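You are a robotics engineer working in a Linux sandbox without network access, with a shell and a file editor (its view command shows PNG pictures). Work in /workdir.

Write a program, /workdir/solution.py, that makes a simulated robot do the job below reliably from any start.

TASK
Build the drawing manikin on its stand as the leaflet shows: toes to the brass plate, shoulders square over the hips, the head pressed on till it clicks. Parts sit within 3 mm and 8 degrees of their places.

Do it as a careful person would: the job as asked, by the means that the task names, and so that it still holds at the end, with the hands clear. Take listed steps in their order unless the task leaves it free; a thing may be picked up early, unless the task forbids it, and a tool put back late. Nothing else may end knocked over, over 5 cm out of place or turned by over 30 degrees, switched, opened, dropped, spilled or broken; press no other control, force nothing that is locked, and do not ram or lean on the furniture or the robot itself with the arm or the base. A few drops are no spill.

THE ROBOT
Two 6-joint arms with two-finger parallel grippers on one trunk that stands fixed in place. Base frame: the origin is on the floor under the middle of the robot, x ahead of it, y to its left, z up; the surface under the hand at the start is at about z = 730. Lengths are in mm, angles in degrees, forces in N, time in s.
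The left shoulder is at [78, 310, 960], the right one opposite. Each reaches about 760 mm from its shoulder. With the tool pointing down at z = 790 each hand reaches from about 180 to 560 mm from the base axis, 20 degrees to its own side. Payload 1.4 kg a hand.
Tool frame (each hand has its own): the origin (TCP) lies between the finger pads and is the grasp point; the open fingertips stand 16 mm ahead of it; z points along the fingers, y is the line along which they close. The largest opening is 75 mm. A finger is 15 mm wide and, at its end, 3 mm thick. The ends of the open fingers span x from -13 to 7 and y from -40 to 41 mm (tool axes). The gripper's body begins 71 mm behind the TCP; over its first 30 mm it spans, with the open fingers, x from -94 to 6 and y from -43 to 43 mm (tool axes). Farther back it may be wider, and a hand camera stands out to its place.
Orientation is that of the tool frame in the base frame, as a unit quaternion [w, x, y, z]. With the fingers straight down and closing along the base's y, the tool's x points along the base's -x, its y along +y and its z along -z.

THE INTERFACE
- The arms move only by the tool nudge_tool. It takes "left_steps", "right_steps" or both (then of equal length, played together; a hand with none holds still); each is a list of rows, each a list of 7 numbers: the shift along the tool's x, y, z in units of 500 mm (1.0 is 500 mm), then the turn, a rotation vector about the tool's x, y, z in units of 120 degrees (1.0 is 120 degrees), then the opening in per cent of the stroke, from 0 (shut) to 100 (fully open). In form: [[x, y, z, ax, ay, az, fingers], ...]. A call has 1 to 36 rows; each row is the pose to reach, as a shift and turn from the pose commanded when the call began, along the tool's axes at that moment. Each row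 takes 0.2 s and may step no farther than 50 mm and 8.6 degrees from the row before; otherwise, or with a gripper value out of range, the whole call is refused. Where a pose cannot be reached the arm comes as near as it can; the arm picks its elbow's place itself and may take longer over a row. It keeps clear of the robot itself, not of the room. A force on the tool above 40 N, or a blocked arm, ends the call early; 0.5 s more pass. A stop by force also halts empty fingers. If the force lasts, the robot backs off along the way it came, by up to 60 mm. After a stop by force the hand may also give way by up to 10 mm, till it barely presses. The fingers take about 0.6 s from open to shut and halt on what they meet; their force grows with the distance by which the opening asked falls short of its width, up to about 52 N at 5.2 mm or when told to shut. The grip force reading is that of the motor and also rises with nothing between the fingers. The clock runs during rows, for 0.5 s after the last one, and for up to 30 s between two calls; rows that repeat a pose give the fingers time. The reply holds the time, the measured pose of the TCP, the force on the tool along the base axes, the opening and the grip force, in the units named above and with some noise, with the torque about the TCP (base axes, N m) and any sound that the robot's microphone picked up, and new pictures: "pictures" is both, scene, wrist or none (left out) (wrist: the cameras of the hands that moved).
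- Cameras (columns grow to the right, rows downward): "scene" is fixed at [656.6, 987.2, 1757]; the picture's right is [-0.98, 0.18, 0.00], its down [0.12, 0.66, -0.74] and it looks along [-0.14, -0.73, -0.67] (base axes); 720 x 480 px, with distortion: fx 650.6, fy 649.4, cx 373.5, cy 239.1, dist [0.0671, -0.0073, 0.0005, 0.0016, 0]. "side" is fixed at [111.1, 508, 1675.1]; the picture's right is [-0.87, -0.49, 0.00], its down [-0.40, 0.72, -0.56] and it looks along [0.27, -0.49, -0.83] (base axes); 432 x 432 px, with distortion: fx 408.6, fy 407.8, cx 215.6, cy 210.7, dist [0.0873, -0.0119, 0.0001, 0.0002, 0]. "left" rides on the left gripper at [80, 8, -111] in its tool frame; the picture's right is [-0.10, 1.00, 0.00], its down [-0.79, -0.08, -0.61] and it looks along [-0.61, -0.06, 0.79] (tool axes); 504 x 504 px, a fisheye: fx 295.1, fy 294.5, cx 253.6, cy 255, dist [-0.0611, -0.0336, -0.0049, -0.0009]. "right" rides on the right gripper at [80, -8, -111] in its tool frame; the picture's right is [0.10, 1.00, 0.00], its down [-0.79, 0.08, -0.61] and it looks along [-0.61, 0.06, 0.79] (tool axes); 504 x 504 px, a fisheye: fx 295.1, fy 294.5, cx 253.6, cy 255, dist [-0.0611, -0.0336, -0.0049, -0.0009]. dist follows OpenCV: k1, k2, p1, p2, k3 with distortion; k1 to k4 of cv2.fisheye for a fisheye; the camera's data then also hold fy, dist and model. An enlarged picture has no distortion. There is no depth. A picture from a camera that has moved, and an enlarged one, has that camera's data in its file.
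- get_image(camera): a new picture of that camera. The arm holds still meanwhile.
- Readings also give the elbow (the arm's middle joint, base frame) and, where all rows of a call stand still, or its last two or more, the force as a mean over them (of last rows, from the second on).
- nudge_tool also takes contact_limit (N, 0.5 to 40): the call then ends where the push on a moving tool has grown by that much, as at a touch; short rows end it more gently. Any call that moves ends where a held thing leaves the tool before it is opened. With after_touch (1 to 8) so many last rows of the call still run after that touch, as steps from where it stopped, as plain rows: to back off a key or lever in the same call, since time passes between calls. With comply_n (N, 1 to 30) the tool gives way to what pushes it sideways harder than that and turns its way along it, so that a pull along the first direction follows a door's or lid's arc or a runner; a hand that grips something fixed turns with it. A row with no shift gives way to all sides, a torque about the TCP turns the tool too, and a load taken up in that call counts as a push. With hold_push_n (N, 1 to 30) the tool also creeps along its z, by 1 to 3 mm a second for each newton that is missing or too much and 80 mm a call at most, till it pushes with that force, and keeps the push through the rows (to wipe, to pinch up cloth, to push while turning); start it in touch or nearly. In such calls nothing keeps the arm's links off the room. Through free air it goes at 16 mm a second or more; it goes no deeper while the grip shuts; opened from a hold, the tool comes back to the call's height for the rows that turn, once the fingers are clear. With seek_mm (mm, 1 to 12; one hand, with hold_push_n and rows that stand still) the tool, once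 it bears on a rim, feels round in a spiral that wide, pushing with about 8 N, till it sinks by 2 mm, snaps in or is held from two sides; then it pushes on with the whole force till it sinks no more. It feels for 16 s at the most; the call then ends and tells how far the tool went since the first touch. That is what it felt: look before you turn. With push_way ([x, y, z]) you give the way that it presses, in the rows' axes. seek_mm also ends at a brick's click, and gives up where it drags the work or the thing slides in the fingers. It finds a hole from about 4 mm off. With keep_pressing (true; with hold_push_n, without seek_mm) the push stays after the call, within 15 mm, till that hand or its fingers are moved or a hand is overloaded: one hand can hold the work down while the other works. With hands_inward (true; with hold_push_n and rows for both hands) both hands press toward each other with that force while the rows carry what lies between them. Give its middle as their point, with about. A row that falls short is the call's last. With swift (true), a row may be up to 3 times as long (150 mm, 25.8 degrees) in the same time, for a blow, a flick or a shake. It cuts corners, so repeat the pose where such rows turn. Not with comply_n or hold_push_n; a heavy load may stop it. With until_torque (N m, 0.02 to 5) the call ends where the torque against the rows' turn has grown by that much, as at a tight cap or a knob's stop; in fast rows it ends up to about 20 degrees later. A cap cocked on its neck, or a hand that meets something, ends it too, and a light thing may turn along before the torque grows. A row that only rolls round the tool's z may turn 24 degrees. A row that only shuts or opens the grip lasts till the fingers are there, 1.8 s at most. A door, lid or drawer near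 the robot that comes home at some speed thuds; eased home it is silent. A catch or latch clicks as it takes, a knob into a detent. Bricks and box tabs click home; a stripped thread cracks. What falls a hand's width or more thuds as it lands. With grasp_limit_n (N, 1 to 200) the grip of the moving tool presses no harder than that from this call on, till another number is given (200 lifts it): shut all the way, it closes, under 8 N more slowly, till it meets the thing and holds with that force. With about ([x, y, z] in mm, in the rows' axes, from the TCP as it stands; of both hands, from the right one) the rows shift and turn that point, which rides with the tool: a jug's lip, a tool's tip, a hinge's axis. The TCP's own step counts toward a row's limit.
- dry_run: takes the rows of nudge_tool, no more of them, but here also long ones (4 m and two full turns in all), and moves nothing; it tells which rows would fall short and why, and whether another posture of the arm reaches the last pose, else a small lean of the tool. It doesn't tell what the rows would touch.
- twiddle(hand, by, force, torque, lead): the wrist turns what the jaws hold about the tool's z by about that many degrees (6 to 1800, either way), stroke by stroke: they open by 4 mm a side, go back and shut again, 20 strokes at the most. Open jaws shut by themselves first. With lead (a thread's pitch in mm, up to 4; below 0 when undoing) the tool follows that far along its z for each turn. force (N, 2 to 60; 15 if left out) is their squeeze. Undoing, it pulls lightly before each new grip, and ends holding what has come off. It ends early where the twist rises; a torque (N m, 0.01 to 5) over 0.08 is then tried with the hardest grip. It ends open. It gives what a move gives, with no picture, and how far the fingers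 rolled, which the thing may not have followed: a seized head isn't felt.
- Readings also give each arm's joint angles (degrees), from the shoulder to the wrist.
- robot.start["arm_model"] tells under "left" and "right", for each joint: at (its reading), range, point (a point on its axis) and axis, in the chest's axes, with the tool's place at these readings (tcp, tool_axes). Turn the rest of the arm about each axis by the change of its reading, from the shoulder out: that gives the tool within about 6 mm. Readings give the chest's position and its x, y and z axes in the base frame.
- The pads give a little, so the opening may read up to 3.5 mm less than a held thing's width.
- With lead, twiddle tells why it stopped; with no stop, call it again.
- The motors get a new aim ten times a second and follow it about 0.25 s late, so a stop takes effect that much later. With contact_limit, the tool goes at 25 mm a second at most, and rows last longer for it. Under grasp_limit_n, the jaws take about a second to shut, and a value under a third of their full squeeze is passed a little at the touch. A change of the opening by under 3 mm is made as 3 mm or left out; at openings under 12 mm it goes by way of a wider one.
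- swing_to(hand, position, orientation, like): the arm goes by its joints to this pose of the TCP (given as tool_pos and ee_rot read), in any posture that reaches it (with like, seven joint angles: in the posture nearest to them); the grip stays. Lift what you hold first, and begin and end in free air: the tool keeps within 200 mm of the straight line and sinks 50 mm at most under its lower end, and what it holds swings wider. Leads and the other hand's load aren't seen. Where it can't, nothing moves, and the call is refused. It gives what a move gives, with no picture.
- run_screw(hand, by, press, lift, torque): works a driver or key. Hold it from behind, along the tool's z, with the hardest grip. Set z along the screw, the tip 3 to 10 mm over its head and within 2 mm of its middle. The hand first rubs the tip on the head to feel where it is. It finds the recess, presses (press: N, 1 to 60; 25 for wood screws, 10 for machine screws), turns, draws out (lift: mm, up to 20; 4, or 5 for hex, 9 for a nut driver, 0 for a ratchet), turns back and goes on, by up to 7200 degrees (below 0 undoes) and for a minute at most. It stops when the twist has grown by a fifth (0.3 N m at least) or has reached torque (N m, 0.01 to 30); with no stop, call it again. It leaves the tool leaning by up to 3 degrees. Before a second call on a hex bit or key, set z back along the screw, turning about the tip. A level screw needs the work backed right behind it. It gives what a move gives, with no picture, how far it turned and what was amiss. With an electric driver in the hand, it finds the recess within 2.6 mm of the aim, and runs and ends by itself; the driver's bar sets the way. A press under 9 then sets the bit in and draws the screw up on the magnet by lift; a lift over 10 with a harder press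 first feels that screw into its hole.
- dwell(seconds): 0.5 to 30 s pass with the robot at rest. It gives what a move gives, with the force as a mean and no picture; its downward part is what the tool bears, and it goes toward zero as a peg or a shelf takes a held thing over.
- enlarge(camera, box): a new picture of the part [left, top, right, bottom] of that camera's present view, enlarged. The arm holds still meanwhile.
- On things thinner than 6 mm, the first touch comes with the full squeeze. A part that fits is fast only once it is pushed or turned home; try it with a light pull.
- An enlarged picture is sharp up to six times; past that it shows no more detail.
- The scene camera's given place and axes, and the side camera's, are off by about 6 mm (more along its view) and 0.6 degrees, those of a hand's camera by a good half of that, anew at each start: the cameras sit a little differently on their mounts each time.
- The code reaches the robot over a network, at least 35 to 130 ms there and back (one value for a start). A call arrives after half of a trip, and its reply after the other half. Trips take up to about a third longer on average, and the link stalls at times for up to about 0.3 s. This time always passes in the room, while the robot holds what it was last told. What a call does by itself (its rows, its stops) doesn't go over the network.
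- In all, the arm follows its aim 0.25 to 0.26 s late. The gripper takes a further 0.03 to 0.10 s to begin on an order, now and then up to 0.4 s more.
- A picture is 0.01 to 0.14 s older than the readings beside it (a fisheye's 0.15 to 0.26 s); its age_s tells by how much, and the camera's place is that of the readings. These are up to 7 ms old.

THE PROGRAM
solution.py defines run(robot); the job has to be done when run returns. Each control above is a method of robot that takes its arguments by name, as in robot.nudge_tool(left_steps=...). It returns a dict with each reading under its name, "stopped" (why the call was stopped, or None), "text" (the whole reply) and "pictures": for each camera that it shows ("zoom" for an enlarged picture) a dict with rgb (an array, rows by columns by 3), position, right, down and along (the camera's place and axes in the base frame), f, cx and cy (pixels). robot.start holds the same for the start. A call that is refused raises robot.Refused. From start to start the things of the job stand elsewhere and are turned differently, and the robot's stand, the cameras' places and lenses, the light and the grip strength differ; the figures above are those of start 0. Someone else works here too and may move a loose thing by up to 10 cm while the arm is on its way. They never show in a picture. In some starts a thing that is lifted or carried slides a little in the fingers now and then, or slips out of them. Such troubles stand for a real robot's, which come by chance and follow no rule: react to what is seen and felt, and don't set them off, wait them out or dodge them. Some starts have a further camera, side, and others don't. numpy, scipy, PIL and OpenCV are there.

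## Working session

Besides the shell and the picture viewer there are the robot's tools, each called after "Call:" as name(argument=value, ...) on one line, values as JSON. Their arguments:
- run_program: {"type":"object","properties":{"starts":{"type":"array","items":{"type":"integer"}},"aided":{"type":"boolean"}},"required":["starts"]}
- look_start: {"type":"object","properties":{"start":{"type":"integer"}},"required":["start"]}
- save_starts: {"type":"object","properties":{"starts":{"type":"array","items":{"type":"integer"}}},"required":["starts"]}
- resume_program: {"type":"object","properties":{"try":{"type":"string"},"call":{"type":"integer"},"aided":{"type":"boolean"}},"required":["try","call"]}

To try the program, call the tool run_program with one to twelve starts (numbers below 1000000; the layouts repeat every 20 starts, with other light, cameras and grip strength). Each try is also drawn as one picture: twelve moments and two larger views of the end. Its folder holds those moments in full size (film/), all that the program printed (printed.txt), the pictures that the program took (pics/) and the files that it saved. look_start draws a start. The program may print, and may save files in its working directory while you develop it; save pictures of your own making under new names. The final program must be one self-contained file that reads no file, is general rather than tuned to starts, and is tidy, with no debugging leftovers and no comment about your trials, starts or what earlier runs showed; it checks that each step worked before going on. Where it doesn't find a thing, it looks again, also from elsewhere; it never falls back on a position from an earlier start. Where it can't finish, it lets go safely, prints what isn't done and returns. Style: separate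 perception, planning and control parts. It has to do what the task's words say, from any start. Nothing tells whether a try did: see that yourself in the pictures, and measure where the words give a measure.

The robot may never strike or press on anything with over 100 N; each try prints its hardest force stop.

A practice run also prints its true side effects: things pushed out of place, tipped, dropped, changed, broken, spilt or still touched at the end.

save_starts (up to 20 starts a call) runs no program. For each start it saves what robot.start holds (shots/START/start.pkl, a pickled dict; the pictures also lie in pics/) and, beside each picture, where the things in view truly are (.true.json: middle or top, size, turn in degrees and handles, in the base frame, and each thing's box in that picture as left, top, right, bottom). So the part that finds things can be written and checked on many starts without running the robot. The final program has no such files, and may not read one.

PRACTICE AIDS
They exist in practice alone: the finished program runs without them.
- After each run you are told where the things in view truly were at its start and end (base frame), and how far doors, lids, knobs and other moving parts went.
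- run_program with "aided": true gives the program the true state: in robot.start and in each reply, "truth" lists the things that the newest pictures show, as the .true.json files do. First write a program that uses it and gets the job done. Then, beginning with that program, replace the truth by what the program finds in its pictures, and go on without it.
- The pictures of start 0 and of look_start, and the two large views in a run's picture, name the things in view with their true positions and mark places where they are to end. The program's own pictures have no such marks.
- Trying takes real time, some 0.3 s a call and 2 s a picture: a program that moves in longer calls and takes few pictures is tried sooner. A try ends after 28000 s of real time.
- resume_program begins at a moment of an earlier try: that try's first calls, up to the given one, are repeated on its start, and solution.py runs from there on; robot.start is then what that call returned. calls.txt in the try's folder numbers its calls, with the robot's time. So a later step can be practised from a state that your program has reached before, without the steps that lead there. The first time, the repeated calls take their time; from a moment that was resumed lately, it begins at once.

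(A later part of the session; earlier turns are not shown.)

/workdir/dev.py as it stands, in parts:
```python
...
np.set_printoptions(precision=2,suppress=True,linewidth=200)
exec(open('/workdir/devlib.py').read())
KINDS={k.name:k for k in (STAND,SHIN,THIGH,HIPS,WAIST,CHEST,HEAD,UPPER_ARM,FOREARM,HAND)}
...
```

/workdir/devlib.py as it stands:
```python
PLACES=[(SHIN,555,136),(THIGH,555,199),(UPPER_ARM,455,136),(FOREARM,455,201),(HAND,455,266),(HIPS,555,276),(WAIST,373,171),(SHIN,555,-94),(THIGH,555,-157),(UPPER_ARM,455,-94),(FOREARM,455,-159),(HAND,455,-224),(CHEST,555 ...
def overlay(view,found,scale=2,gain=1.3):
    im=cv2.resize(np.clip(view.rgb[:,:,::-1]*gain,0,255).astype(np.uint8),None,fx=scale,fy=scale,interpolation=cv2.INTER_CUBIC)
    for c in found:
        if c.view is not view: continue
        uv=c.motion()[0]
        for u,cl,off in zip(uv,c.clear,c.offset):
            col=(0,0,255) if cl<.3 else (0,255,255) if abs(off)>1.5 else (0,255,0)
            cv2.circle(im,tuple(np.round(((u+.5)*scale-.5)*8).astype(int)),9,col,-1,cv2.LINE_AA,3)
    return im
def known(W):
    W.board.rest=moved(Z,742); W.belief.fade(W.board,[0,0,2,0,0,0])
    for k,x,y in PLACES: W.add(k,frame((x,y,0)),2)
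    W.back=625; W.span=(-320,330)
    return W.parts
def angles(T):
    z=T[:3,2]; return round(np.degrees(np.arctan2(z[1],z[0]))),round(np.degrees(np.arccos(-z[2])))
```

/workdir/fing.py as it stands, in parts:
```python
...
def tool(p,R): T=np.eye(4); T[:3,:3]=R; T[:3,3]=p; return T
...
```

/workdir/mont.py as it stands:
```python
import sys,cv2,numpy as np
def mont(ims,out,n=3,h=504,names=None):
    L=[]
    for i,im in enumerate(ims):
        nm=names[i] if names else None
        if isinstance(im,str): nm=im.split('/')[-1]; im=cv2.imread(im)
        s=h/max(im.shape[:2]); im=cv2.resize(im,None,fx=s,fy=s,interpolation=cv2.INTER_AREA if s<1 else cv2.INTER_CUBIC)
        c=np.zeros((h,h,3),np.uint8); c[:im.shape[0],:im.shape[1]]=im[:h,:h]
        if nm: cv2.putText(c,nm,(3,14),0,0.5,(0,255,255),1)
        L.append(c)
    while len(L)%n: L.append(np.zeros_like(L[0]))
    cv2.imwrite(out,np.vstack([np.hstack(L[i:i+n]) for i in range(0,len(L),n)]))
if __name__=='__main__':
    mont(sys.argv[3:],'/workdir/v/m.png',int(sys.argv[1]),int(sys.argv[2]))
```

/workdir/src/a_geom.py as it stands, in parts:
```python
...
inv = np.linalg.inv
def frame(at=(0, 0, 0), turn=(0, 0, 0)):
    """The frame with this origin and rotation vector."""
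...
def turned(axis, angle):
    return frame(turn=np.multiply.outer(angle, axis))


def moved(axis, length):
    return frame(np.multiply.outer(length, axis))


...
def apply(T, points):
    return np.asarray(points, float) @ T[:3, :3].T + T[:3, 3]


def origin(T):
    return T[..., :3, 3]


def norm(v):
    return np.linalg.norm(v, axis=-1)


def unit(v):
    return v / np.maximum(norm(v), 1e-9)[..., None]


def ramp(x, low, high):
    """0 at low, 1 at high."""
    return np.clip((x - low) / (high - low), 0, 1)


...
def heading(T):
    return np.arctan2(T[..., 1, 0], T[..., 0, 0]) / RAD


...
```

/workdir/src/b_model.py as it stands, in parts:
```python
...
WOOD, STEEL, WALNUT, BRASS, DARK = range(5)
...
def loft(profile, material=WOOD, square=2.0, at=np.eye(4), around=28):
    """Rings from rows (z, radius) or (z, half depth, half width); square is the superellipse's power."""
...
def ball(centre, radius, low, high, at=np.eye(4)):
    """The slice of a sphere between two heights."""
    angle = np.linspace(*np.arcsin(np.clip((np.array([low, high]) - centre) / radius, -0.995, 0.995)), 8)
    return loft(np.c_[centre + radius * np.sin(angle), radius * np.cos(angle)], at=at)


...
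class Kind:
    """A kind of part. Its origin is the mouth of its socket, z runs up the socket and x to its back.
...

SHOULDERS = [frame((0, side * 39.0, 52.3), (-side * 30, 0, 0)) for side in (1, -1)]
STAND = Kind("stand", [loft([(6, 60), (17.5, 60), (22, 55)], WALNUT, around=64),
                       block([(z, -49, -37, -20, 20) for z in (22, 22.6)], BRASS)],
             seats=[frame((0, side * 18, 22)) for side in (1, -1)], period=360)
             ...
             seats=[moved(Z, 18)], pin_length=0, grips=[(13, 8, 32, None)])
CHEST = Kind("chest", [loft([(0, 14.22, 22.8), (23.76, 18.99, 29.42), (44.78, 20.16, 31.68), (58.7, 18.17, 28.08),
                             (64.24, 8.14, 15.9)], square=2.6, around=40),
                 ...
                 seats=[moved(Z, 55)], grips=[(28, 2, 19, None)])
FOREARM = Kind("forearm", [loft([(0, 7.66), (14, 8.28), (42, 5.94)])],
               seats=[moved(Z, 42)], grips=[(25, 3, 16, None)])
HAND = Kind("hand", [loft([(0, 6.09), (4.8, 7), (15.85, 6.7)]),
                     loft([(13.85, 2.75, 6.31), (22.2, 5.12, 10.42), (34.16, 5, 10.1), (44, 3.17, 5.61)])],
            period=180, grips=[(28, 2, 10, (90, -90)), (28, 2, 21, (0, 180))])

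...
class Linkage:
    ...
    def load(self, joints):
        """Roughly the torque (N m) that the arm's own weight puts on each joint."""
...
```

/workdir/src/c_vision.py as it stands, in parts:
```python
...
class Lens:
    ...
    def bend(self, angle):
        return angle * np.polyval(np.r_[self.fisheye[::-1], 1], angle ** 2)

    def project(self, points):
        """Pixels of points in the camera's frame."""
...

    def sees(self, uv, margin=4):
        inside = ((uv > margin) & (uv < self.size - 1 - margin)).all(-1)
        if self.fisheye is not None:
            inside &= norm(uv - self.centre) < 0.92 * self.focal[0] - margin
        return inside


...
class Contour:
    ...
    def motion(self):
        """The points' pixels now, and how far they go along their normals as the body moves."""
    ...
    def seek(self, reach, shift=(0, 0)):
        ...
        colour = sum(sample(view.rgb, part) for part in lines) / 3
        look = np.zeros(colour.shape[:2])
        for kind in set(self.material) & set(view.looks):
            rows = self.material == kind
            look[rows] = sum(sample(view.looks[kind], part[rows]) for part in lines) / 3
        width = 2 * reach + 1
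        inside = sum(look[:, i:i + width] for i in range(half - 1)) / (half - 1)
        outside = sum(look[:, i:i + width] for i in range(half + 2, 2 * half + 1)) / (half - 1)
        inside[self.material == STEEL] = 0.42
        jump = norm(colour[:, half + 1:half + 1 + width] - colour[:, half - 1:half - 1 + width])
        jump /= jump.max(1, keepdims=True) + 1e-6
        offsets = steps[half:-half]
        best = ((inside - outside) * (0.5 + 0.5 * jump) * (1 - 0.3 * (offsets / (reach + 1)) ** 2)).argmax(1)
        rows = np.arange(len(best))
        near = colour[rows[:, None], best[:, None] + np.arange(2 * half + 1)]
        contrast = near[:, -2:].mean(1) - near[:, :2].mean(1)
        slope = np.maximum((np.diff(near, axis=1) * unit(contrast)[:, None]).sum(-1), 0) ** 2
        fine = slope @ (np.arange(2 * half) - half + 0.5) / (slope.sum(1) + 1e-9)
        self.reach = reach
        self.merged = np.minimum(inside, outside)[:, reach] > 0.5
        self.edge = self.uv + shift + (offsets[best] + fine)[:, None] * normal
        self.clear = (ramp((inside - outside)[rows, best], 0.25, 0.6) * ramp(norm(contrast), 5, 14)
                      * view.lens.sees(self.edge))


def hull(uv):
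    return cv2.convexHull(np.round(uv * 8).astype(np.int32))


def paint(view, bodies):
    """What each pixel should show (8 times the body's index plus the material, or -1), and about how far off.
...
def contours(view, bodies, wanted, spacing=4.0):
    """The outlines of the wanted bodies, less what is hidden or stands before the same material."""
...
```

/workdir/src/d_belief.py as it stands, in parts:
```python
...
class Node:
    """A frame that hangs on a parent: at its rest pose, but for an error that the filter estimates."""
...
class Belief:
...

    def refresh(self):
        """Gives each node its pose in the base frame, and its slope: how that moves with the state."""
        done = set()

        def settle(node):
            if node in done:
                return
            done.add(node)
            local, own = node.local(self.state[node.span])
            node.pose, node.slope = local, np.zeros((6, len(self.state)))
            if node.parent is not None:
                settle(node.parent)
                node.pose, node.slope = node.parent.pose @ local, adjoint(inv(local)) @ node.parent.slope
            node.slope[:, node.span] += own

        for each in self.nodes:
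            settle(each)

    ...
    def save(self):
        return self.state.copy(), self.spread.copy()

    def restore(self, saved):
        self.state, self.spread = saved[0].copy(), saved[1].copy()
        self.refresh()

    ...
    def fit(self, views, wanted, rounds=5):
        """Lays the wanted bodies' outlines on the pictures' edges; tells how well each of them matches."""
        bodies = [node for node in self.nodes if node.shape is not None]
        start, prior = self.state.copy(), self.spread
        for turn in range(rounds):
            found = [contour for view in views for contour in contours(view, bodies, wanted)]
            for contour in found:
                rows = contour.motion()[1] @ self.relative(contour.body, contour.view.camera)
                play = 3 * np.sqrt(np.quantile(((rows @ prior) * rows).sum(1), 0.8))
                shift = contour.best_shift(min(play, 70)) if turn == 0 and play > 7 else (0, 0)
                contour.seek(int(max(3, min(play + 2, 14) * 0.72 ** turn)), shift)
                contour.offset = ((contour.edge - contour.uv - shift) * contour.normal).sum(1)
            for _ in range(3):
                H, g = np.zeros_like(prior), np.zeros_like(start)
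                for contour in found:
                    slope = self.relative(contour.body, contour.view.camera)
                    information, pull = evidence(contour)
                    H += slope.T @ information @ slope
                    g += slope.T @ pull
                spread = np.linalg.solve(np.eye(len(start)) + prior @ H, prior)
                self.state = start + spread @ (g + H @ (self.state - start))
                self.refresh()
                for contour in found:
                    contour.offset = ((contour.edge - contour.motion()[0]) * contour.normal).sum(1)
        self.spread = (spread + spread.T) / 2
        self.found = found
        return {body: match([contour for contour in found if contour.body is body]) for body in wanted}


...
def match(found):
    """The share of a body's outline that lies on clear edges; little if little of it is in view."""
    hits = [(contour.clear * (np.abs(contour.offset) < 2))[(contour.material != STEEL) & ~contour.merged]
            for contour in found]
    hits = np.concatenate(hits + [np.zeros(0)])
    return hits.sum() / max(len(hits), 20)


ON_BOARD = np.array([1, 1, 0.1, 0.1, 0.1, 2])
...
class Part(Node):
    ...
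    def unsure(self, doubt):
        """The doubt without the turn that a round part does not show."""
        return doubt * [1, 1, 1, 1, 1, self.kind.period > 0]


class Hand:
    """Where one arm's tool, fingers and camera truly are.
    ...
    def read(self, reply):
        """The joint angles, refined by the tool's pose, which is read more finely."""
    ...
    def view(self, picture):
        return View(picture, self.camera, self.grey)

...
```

```bash
cd /workdir && cp -r src src_v1 && python3 - <<'E'
import re
def sub(f,a,b):
    s=open(f).read(); assert s.count(a)==1,(f,a,s.count(a)); open(f,'w').write(s.replace(a,b))
f='src/b_model.py'
s=open(f).read()
i=s.index('CHEST = Kind'); j=s.index('FOREARM = Kind')
s=s[:i]+'''CHEST = Kind("chest", [loft([(0, 15, 23.7), (26.5, 19.35, 30.05), (47.7, 20.45, 31.9), (58.9, 18, 27.9),
                             (63.9, 11.1, 16.8)], square=2.6, around=40),
                       loft([(63.9, 7.3), (72, 7.3)]),
                       *(ball(0, 11, -11, 8, at=shoulder) for shoulder in SHOULDERS)],
             seats=[shoulder @ moved(Z, 8) for shoulder in SHOULDERS] + [moved(Z, 72)], period=180,
             grips=[(85.5, 7, 6, None)])
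HEAD = Kind("head", [loft([(0, 6.9), (4, 10.4), (16.2, 14.45), (29.5, 16), (36.7, 13.6), (41.4, 9.2), (44, 2.9)])],
            grips=[(30, 6, 32, None)])
UPPER_ARM = Kind("upper arm", [loft([(0, 8.55), (16.8, 9.7), (42.3, 8.05)]), ball(49, 7.9, 42.3, 55)],
                 seats=[moved(Z, 55)], grips=[(32, 4, 19, None)])
'''+s[j:]
s=s.replace('frame((0, side * 39.0, 52.3)','frame((0, side * 39, 52)')
s=s.replace('grips=[(25, 3, 16, None)])','grips=[(29, 4, 15, None)])')
s=s.replace('grips=[(28, 2, 10, (90, -90)), (28, 2, 21, (0, 180))])','grips=[(33, 4, 10, (90, -90)), (33, 4, 21, (0, 180))])')
open(f,'w').write(s)

f='src/c_vision.py'
sub(f,'''        inside[self.material == STEEL] = 0.42
''','''        shade = ramp(colour.mean(-1), 42, 24)
        inside = np.maximum(inside, 0.42 * shade[:, 1:1 + width])
        inside[self.material == STEEL] = 0.42
''')
sub(f,'''        self.merged = np.minimum(inside, outside)[:, reach] > 0.5
''','''        self.merged = (np.minimum(inside, outside)[:, reach] > 0.5) | (shade.min(1) > 0.5)
''')
sub(f,'''    def sees(self, uv, margin=4):''','''    def ray(self, uv):
        """The direction in which a pixel looks."""
        flat = (uv - self.centre) / self.focal
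        if self.fisheye is not None:
            angles = np.linspace(0, 1.25, 100)
            flat = unit(flat) * np.tan(np.interp(norm(flat), self.bend(angles), angles))
        return np.r_[flat, 1]

    def sees(self, uv, margin=4):''')
f='src/d_belief.py'
sub(f,'        self.found = found\n','')
sub(f,'''    hits = [(contour.clear * (np.abs(contour.offset) < 2))[(contour.material != STEEL) & ~contour.merged]
            for contour in found]
    hits = np.concatenate(hits + [np.zeros(0)])
    return hits.sum() / max(len(hits), 20)
''','''    hits = [np.zeros(0)]
    for contour in found:
        near = np.abs(contour.offset) < max(1.5, 0.5 * np.median(norm(contour.motion()[1][:, :3])))
        hits.append((ramp(contour.clear, 0, 0.45) * near)[(contour.material != STEEL) & ~contour.merged])
    hits = np.concatenate(hits)
    return hits.sum() / max(len(hits), 20)
''')
s=open('devlib.py').read()
s+='''FOUND=[]
_match=match
def match(found): FOUND.extend(found); return _match(found)
_fit0=Belief.fit
def _fit1(self,*a,**k):
    FOUND.clear(); r=_fit0(self,*a,**k); self.found=list(FOUND); return r
Belief.fit=_fit1
'''
open('devlib.py','w').write(s)
E
cat > t12.py <<'E'
exec(open('dev.py').read())
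# match of the part being measured, when it is there and when it is 25 mm elsewhere
rng=np.random.default_rng(0); R={}
files=[f for f in sorted(glob.glob('runs/015*/d/*.pkl'))]
for f in rng.permutation(files)[:int(sys.argv[1])]:
    W,V,wanted=load(f,False); B=W.belief
    if V[0].lens.fisheye is not None: continue
    h=W.hands[V[0].side=='right']
    held=[x.held for x in W.hands if x.held]
    part=held[0] if held else min(W.parts,key=lambda p:norm(apply(p.pose,p.shape.middle)-origin(h.tool.pose)))
    if not held and len(V)>1: continue
    sv=B.save(); m=B.fit(V,W.parts)[part]; B.restore(sv)
    a=rng.uniform(0,6.3); part.rest=part.rest@frame((22*np.cos(a),22*np.sin(a),0)); B.refresh(); m2=B.fit(V,W.parts)[part]
    R.setdefault((part.kind.name,bool(held),len(V)),[]).append((m,m2,f[5:-4]))
for k,v in sorted(R.items()): print(k,len(v),'there min %.2f med %.2f'%(min(x[0] for x in v),np.median([x[0] for x in v])),min(v)[2],'absent max %.2f med %.2f'%(max(x[1] for x in v),np.median([x[1] for x in v])))
E
export OMP_NUM_THREADS=1; time python3 t12.py 330
```

```text
('chest', False, 1) 4 there min 0.78 med 0.80 015_start2/d/081 absent max 0.12 med 0.08
('chest', True, 1) 3 there min 0.76 med 0.86 015_start5/d/079 absent max 0.79 med 0.76
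('chest', True, 2) 3 there min 0.87 med 0.91 015_start2/d/087 absent max 0.19 med 0.16
('head', False, 1) 2 there min 0.78 med 0.89 015_start2/d/092 absent max 0.99 med 0.50
('head', True, 1) 1 there min 0.89 med 0.89 015_start2/d/093 absent max 0.00 med 0.00
('head', True, 2) 4 there min 0.94 med 0.96 015_start2/d/099 absent max 0.22 med 0.19
('hips', False, 1) 9 there min 0.98 med 1.00 015_start5/d/057 absent max 1.00 med 0.31
('hips', True, 1) 4 there min 1.00 med 1.00 015_start4/d/058 absent max 0.74 med 0.70
('hips', True, 2) 25 there min 0.87 med 0.93 015_start5/d/064 absent max 0.96 med 0.32
('shin', False, 1) 13 there min 0.93 med 0.96 015_start3/d/025 absent max 0.99 med 0.05
('shin', True, 1) 8 there min 0.91 med 0.96 015_start2/d/014 absent max 0.98 med 0.31
('shin', True, 2) 44 there min 0.82 med 0.98 015_start6/d/020 absent max 1.00 med 0.10
('thigh', False, 1) 13 there min 0.96 med 0.98 015_start1/d/047 absent max 1.00 med 0.00
('thigh', True, 1) 8 there min 0.98 med 1.00 015_start3/d/049 absent max 0.98 med 0.23
('thigh', True, 2) 45 there min 0.86 med 0.92 015_start5/d/039 absent max 0.98 med 0.04
('upper arm', False, 1) 1 there min 1.00 med 1.00 015_start2/d/103 absent max 1.00 med 1.00
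('upper arm', True, 1) 1 there min 0.98 med 0.98 015_start2/d/105 absent max 0.22 med 0.22
('upper arm', True, 2) 4 there min 0.89 med 0.90 015_start2/d/113 absent max 0.02 med 0.01
('waist', False, 1) 12 there min 0.00 med 0.64 015_start1/d/068 absent max 0.21 med 0.01
('waist', True, 1) 3 there min 0.79 med 0.81 015_start2/d/072 absent max 0.98 med 0.93
('waist', True, 2) 9 there min 0.75 med 0.95 015_start5/d/074 absent max 0.75 med 0.14
real	1m35.369s
user	1m34.017s
sys	0m0.578s
```

```bash
cd /workdir && python3 mont.py 4 380 runs/015_start3/d/00[3-9].jpg runs/015_start3/d/010.jpg && ls runs/015_start3/pics | head -20
```

```text
000_left.json
000_left.png
000_right.json
000_right.png
000_scene.json
000_scene.png
000_side.json
000_side.png
002_left.json
002_left.png
005_right.json
005_right.png
007_left.json
007_left.png
010_left.json
010_left.png
012_left.json
012_left.png
016_right.json
016_right.png
```

View /workdir/v/m.png

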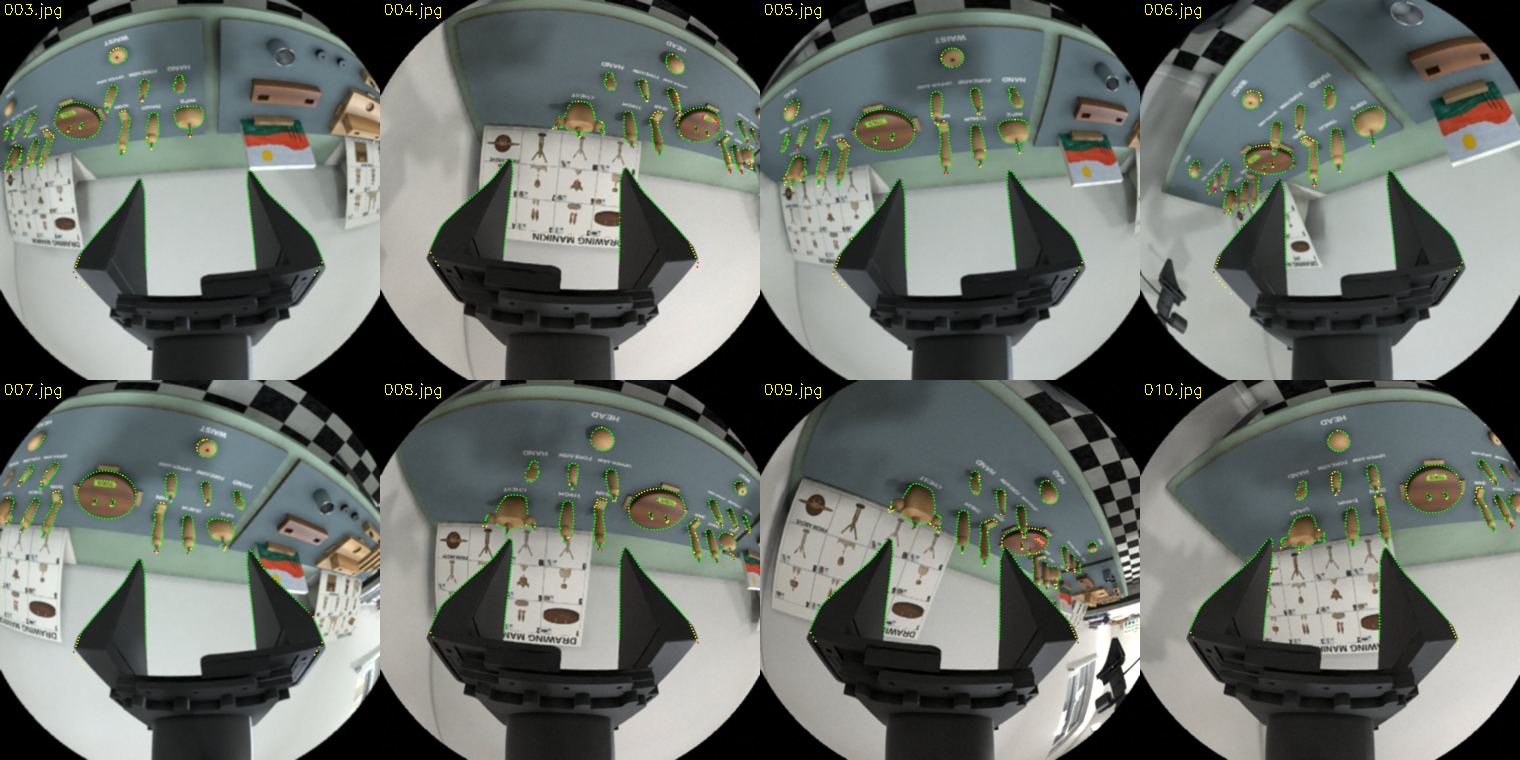

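```bash
cd /workdir && cat > src/e_world.py <<'E'
# ======================================================================================
# Perception 3: the things on the board, and the search for those not yet known.
# ======================================================================================


class World:
    """All that the program knows of the robot and of the parts."""

    def __init__(self, start):
        self.belief = Belief()
        self.hands = [Hand(self.belief, start, side) for side in ("left", "right")]
        self.board = self.belief.add(Node(None, moved(Z, 738)), [0, 0, 8, 0, 0, 0])
        self.parts = []
        self.back, self.span = np.inf, (-np.inf, np.inf)

    def other(self, hand):
        return self.hands[hand is self.hands[0]]

    def loose(self, kind):
        return [part for part in self.parts if part.kind is kind and part.parent is self.board]

    def add(self, kind, rest, doubt):
        part = Part(kind, self.board, rest)
        self.parts.append(self.belief.add(part, part.unsure(doubt)))
        return part

    def forget(self, part):
        self.parts.remove(part)
        self.belief.remove(part)

    def fence(self):
        """Marks out the parts' area; behind it stands the leaflet, and beside it may stand other things."""
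        places = np.array([origin(part.pose) for part in self.parts])
        self.back, self.span = places[:, 0].max() + 70, (places[:, 1].min() - 55, places[:, 1].max() + 55)


class Search:
    """Lays silhouettes over those pixels of a view that no known body accounts for."""

    def __init__(self, world, view):
        self.view, self.camera = view, inv(world.board.pose) @ view.camera.pose
        free = cv2.dilate(np.uint8(paint(view, world.belief.bodies)[0] >= 0), np.ones((3, 3), np.uint8)) == 0
        self.signs = {material: np.float32((2 * view.looks[material] - 1) * free) for material in (WOOD, WALNUT, BRASS)}

    def seeds(self, material):
        """Pixels spread along the middles of the patches of a material."""
        depth = cv2.distanceTransform(np.uint8(self.signs[material] > 0), cv2.DIST_L2, 3)
        seeds = []
        while depth.max() > 2.5:
            pixel = cv2.minMaxLoc(depth)[3]
            cv2.circle(depth, pixel, int(max(14, 1.5 * depth.max())), 0, -1)
            if self.view.lens.sees(np.array(pixel), 50) and self.within_reach(self.beneath(pixel, 25)):
                seeds.append(np.array(pixel, float))
        return seeds

    def within_reach(self, point):
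        return norm(point - origin(self.camera)) < 480 and point[0] > 200 and norm(point[:2]) < 720

    def beneath(self, pixel, height):
        """The point that a pixel shows, if that is so high over the board."""
        eye, ray = origin(self.camera), self.camera[:3, :3] @ self.view.lens.ray(np.array(pixel, float))
        return eye + ray * (height - eye[2]) / min(ray[2], -0.05)

    def settle(self, shape, rest, pixel, reach):
        """Sets a shape down under a pixel and shifts it to where it fits best: score, pose and pixel."""
        middle = apply(rest, shape.middle)
        rest = frame(self.beneath(pixel, middle[2]) - middle) @ rest
        points = apply(inv(self.camera) @ rest, shape.points)
        uv = self.view.lens.project(points)
        scale = 1.25 * norm(points.mean(0)) / self.view.lens.focal[0]
        uv = uv * scale
        corner = uv.min(0) - 6
        size = np.minimum(uv.max(0) - corner + 6, 300).astype(int)
        crop = np.c_[np.eye(2) * scale, reach - corner]
        scores = []
        for material in {cell[2] for cell in shape.cells} - {STEEL}:
            mask = np.zeros(size[::-1], np.uint8)
            for start, stop, _ in (cell for cell in shape.cells if cell[2] == material):
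                cv2.fillConvexPoly(mask, hull(uv[start:stop] - corner), 1, shift=3)
            disc = cv2.getStructuringElement(cv2.MORPH_ELLIPSE, (7, 7))
            zones = (mask, 0.25), (mask - cv2.erode(mask, disc), 0.25), (cv2.dilate(mask, disc) - mask, -0.5)
            template = sum(zone * (weight / max(zone.sum(), 1)) for zone, weight in zones)
            window = cv2.warpAffine(self.signs[material], crop, tuple(size + 2 * reach))
            scores.append(cv2.matchTemplate(window, np.float32(template), cv2.TM_CCORR))
        _, score, _, at = cv2.minMaxLoc(np.mean(scores, 0))
        pixel = pixel + (np.array(at) - reach) / scale
        return score, frame(self.beneath(pixel, middle[2]) - apply(rest, shape.middle)) @ rest, pixel

    def guesses(self, kinds, pixel):
        """For each kind, how it best explains the patch at a pixel: score, kind and pose, the likeliest first."""
        found = []
        for kind in kinds:
            rough = [self.settle(kind.shape, rest, pixel, 26) for rest in standing(kind)]
            score, rest, _ = max((self.settle(kind.shape, rest, at, 3) for _, rest, at in
                                  sorted(rough, key=lambda fit: -fit[0])[:3]), key=lambda fit: fit[0])
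            found.append((score, kind, rest))
        return sorted(found, key=lambda guess: -guess[0])


def standing(kind):
    return turned(Z, np.arange(0, kind.period or 1, 20))


E
python3 - <<'E'
def sub(f,a,b):
    s=open(f).read(); assert s.count(a)==1,(f,a,s.count(a)); open(f,'w').write(s.replace(a,b))
f='src/d_belief.py'
sub(f,'''    def refresh(self):
        """Gives''','''    def remove(self, node):
        self.nodes.remove(node)
        self.state = np.delete(self.state, node.span)
        self.spread = np.delete(np.delete(self.spread, node.span, 0), node.span, 1)
        for other in self.nodes:
            if other.span.start > node.span.start:
                other.span = slice(other.span.start - node.size, other.span.stop - node.size)
        self.refresh()

    @property
    def bodies(self):
        return [node for node in self.nodes if node.shape is not None]

    def refresh(self):
        """Gives''')
sub(f,'''        bodies = [node for node in self.nodes if node.shape is not None]
        start''','''        start''')
sub(f,'contours(view, bodies, wanted)]','contours(view, self.bodies, wanted)]')
sub('devlib.py','W.add(k,frame((x,y,0)),2)','W.add(k,frame((x,y,0)),2*ON_BOARD)')
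E
cat > t13.py <<'E'
exec(open('dev.py').read())
PK=[k for k in KINDS.values() if k is not STAND]
for f in sys.argv[1:]:
    W,V,_=load(f,False); v=V[0]; t=time.time()
    for p in list(W.parts): W.forget(p)
    W.board.rest=moved(Z,738); W.belief.refresh()
    S=Search(W,v); out=[]
    for mat,kinds in((WALNUT,[STAND]),(WOOD,PK)):
        seeds=S.seeds(mat); G=sorted([S.guesses(kinds,px) for px in seeds],key=lambda g:-g[0][0]); keep=[]
        for g in G:
            if g[0][0]>.35 and all(norm(origin(g[0][2])-origin(k[0][2]))>25 for k in keep): keep.append(g)
        print(f,len(seeds),'seeds',round(time.time()-t,1))
        for g in keep:
            k,x,y=min(PLACES,key=lambda p:norm(origin(g[0][2])[:2]-p[1:]))
            print('   ',f'{k.name:10s}',(origin(g[0][2])[:2]-(x,y)).round(0),'yaw',round(heading(g[0][2])),' '.join(f'{k.name}:{s:.2f}' for s,k,r in g[:3]),'' if g[0][1] is k else '  <<<<')
E
export OMP_NUM_THREADS=1; python3 t13.py runs/015_start3/d/00[3458].pkl
```

```text
runs/015_start3/d/003.pkl 5 seeds 0.3
runs/015_start3/d/003.pkl 15 seeds 1.4
    waist      [-3. -9.] yaw 0 waist:0.70 head:0.47 hand:0.43 
    forearm    [ -0. -12.] yaw 80 hand:0.65 forearm:0.51 upper arm:0.33   <<<<
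    hips       [  2. -16.] yaw 0 hips:0.65 hand:0.34 forearm:0.34 
    hand       [  2. -12.] yaw 20 hand:0.63 forearm:0.51 upper arm:0.41 
    upper arm  [ -1. -15.] yaw 0 forearm:0.61 hand:0.56 upper arm:0.55   <<<<
    thigh      [ -2. -16.] yaw 0 thigh:0.55 hand:0.44 shin:0.43 
    shin       [ -8. -16.] yaw 0 forearm:0.43 hand:0.40 upper arm:0.34   <<<<
runs/015_start3/d/004.pkl 0 seeds 0.0
runs/015_start3/d/004.pkl 7 seeds 0.5
    head       [2. 7.] yaw 0 head:0.64 waist:0.56 hand:0.42 
    upper arm  [6. 7.] yaw 0 forearm:0.62 hand:0.58 upper arm:0.51   <<<<
    forearm    [2. 4.] yaw 100 hand:0.62 forearm:0.50 upper arm:0.32   <<<<
    hand       [-1.  3.] yaw 160 hand:0.62 forearm:0.52 upper arm:0.38 
    chest      [-4. -1.] yaw 0 chest:0.61 hips:0.34 thigh:0.25 
    thigh      [-2. -1.] yaw 0 thigh:0.55 shin:0.52 hand:0.42 
runs/015_start3/d/005.pkl 6 seeds 0.4
    stand      [ 8. -3.] yaw 0 stand:0.53 
runs/015_start3/d/005.pkl 22 seeds 1.9
    waist      [4. 0.] yaw 0 waist:0.77 head:0.55 hand:0.45 
    forearm    [6. 1.] yaw 120 hand:0.70 forearm:0.58 upper arm:0.36   <<<<
    hips       [8. 4.] yaw 0 hips:0.70 forearm:0.36 hand:0.35 
    shin       [10. -0.] yaw 0 shin:0.68 forearm:0.55 upper arm:0.50 
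    hand       [7. 4.] yaw 160 hand:0.66 forearm:0.52 upper arm:0.39 
    thigh      [13.  2.] yaw 0 thigh:0.65 shin:0.51 hand:0.44 
    upper arm  [ 8. -1.] yaw 0 upper arm:0.63 forearm:0.61 hand:0.55 
    upper arm  [ 10. -11.] yaw 0 upper arm:0.59 forearm:0.59 hand:0.57 
runs/015_start3/d/008.pkl 5 seeds 0.3
    stand      [11.  5.] yaw 0 stand:0.39 
runs/015_start3/d/008.pkl 17 seeds 1.5
    head       [ 5. -1.] yaw 0 head:0.74 waist:0.48 hand:0.43 
    shin       [12. -1.] yaw 0 shin:0.72 forearm:0.46 hand:0.42 
    chest      [11. -7.] yaw 0 chest:0.70 hips:0.34 waist:0.27 
    hand       [ 8. -4.] yaw 20 hand:0.69 forearm:0.51 upper arm:0.44 
    thigh      [14. -3.] yaw 0 thigh:0.67 shin:0.48 hand:0.41 
    forearm    [ 8. -3.] yaw 120 hand:0.67 forearm:0.58 upper arm:0.34   <<<<
    upper arm  [11.  1.] yaw 0 upper arm:0.63 forearm:0.61 hand:0.54 
```

```bash
cd /workdir && cat > t14.py <<'E'
exec(open('dev.py').read())
out=[]
for f,(x0,y0,x1,y1) in (('runs/015_start3/d/005.pkl',(110,50,370,240)),('runs/015_start3/d/008.pkl',(150,50,410,240))):
    W,V,_=load(f); v=V[0]; W.belief.fit(V,W.parts,2); im=overlay(v,W.belief.found,3)[y0*3:y1*3,x0*3:x1*3]
    L=np.dstack([v.looks[BRASS],v.looks[WOOD],v.looks[WALNUT]]); L=cv2.resize(np.uint8(L*255),None,fx=3,fy=3,interpolation=cv2.INTER_LINEAR)
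    for c in W.belief.found:
        for u in c.motion()[0]: cv2.circle(L,tuple(np.round((u+.5)*3-.5).astype(int)),1,(255,255,255),-1)
    out.append(np.hstack([im,L[y0*3:y1*3,x0*3:x1*3]]))
cv2.imwrite('v/a.jpg',np.vstack(out))
E
python3 t14.py
```

```text
(no output)
```

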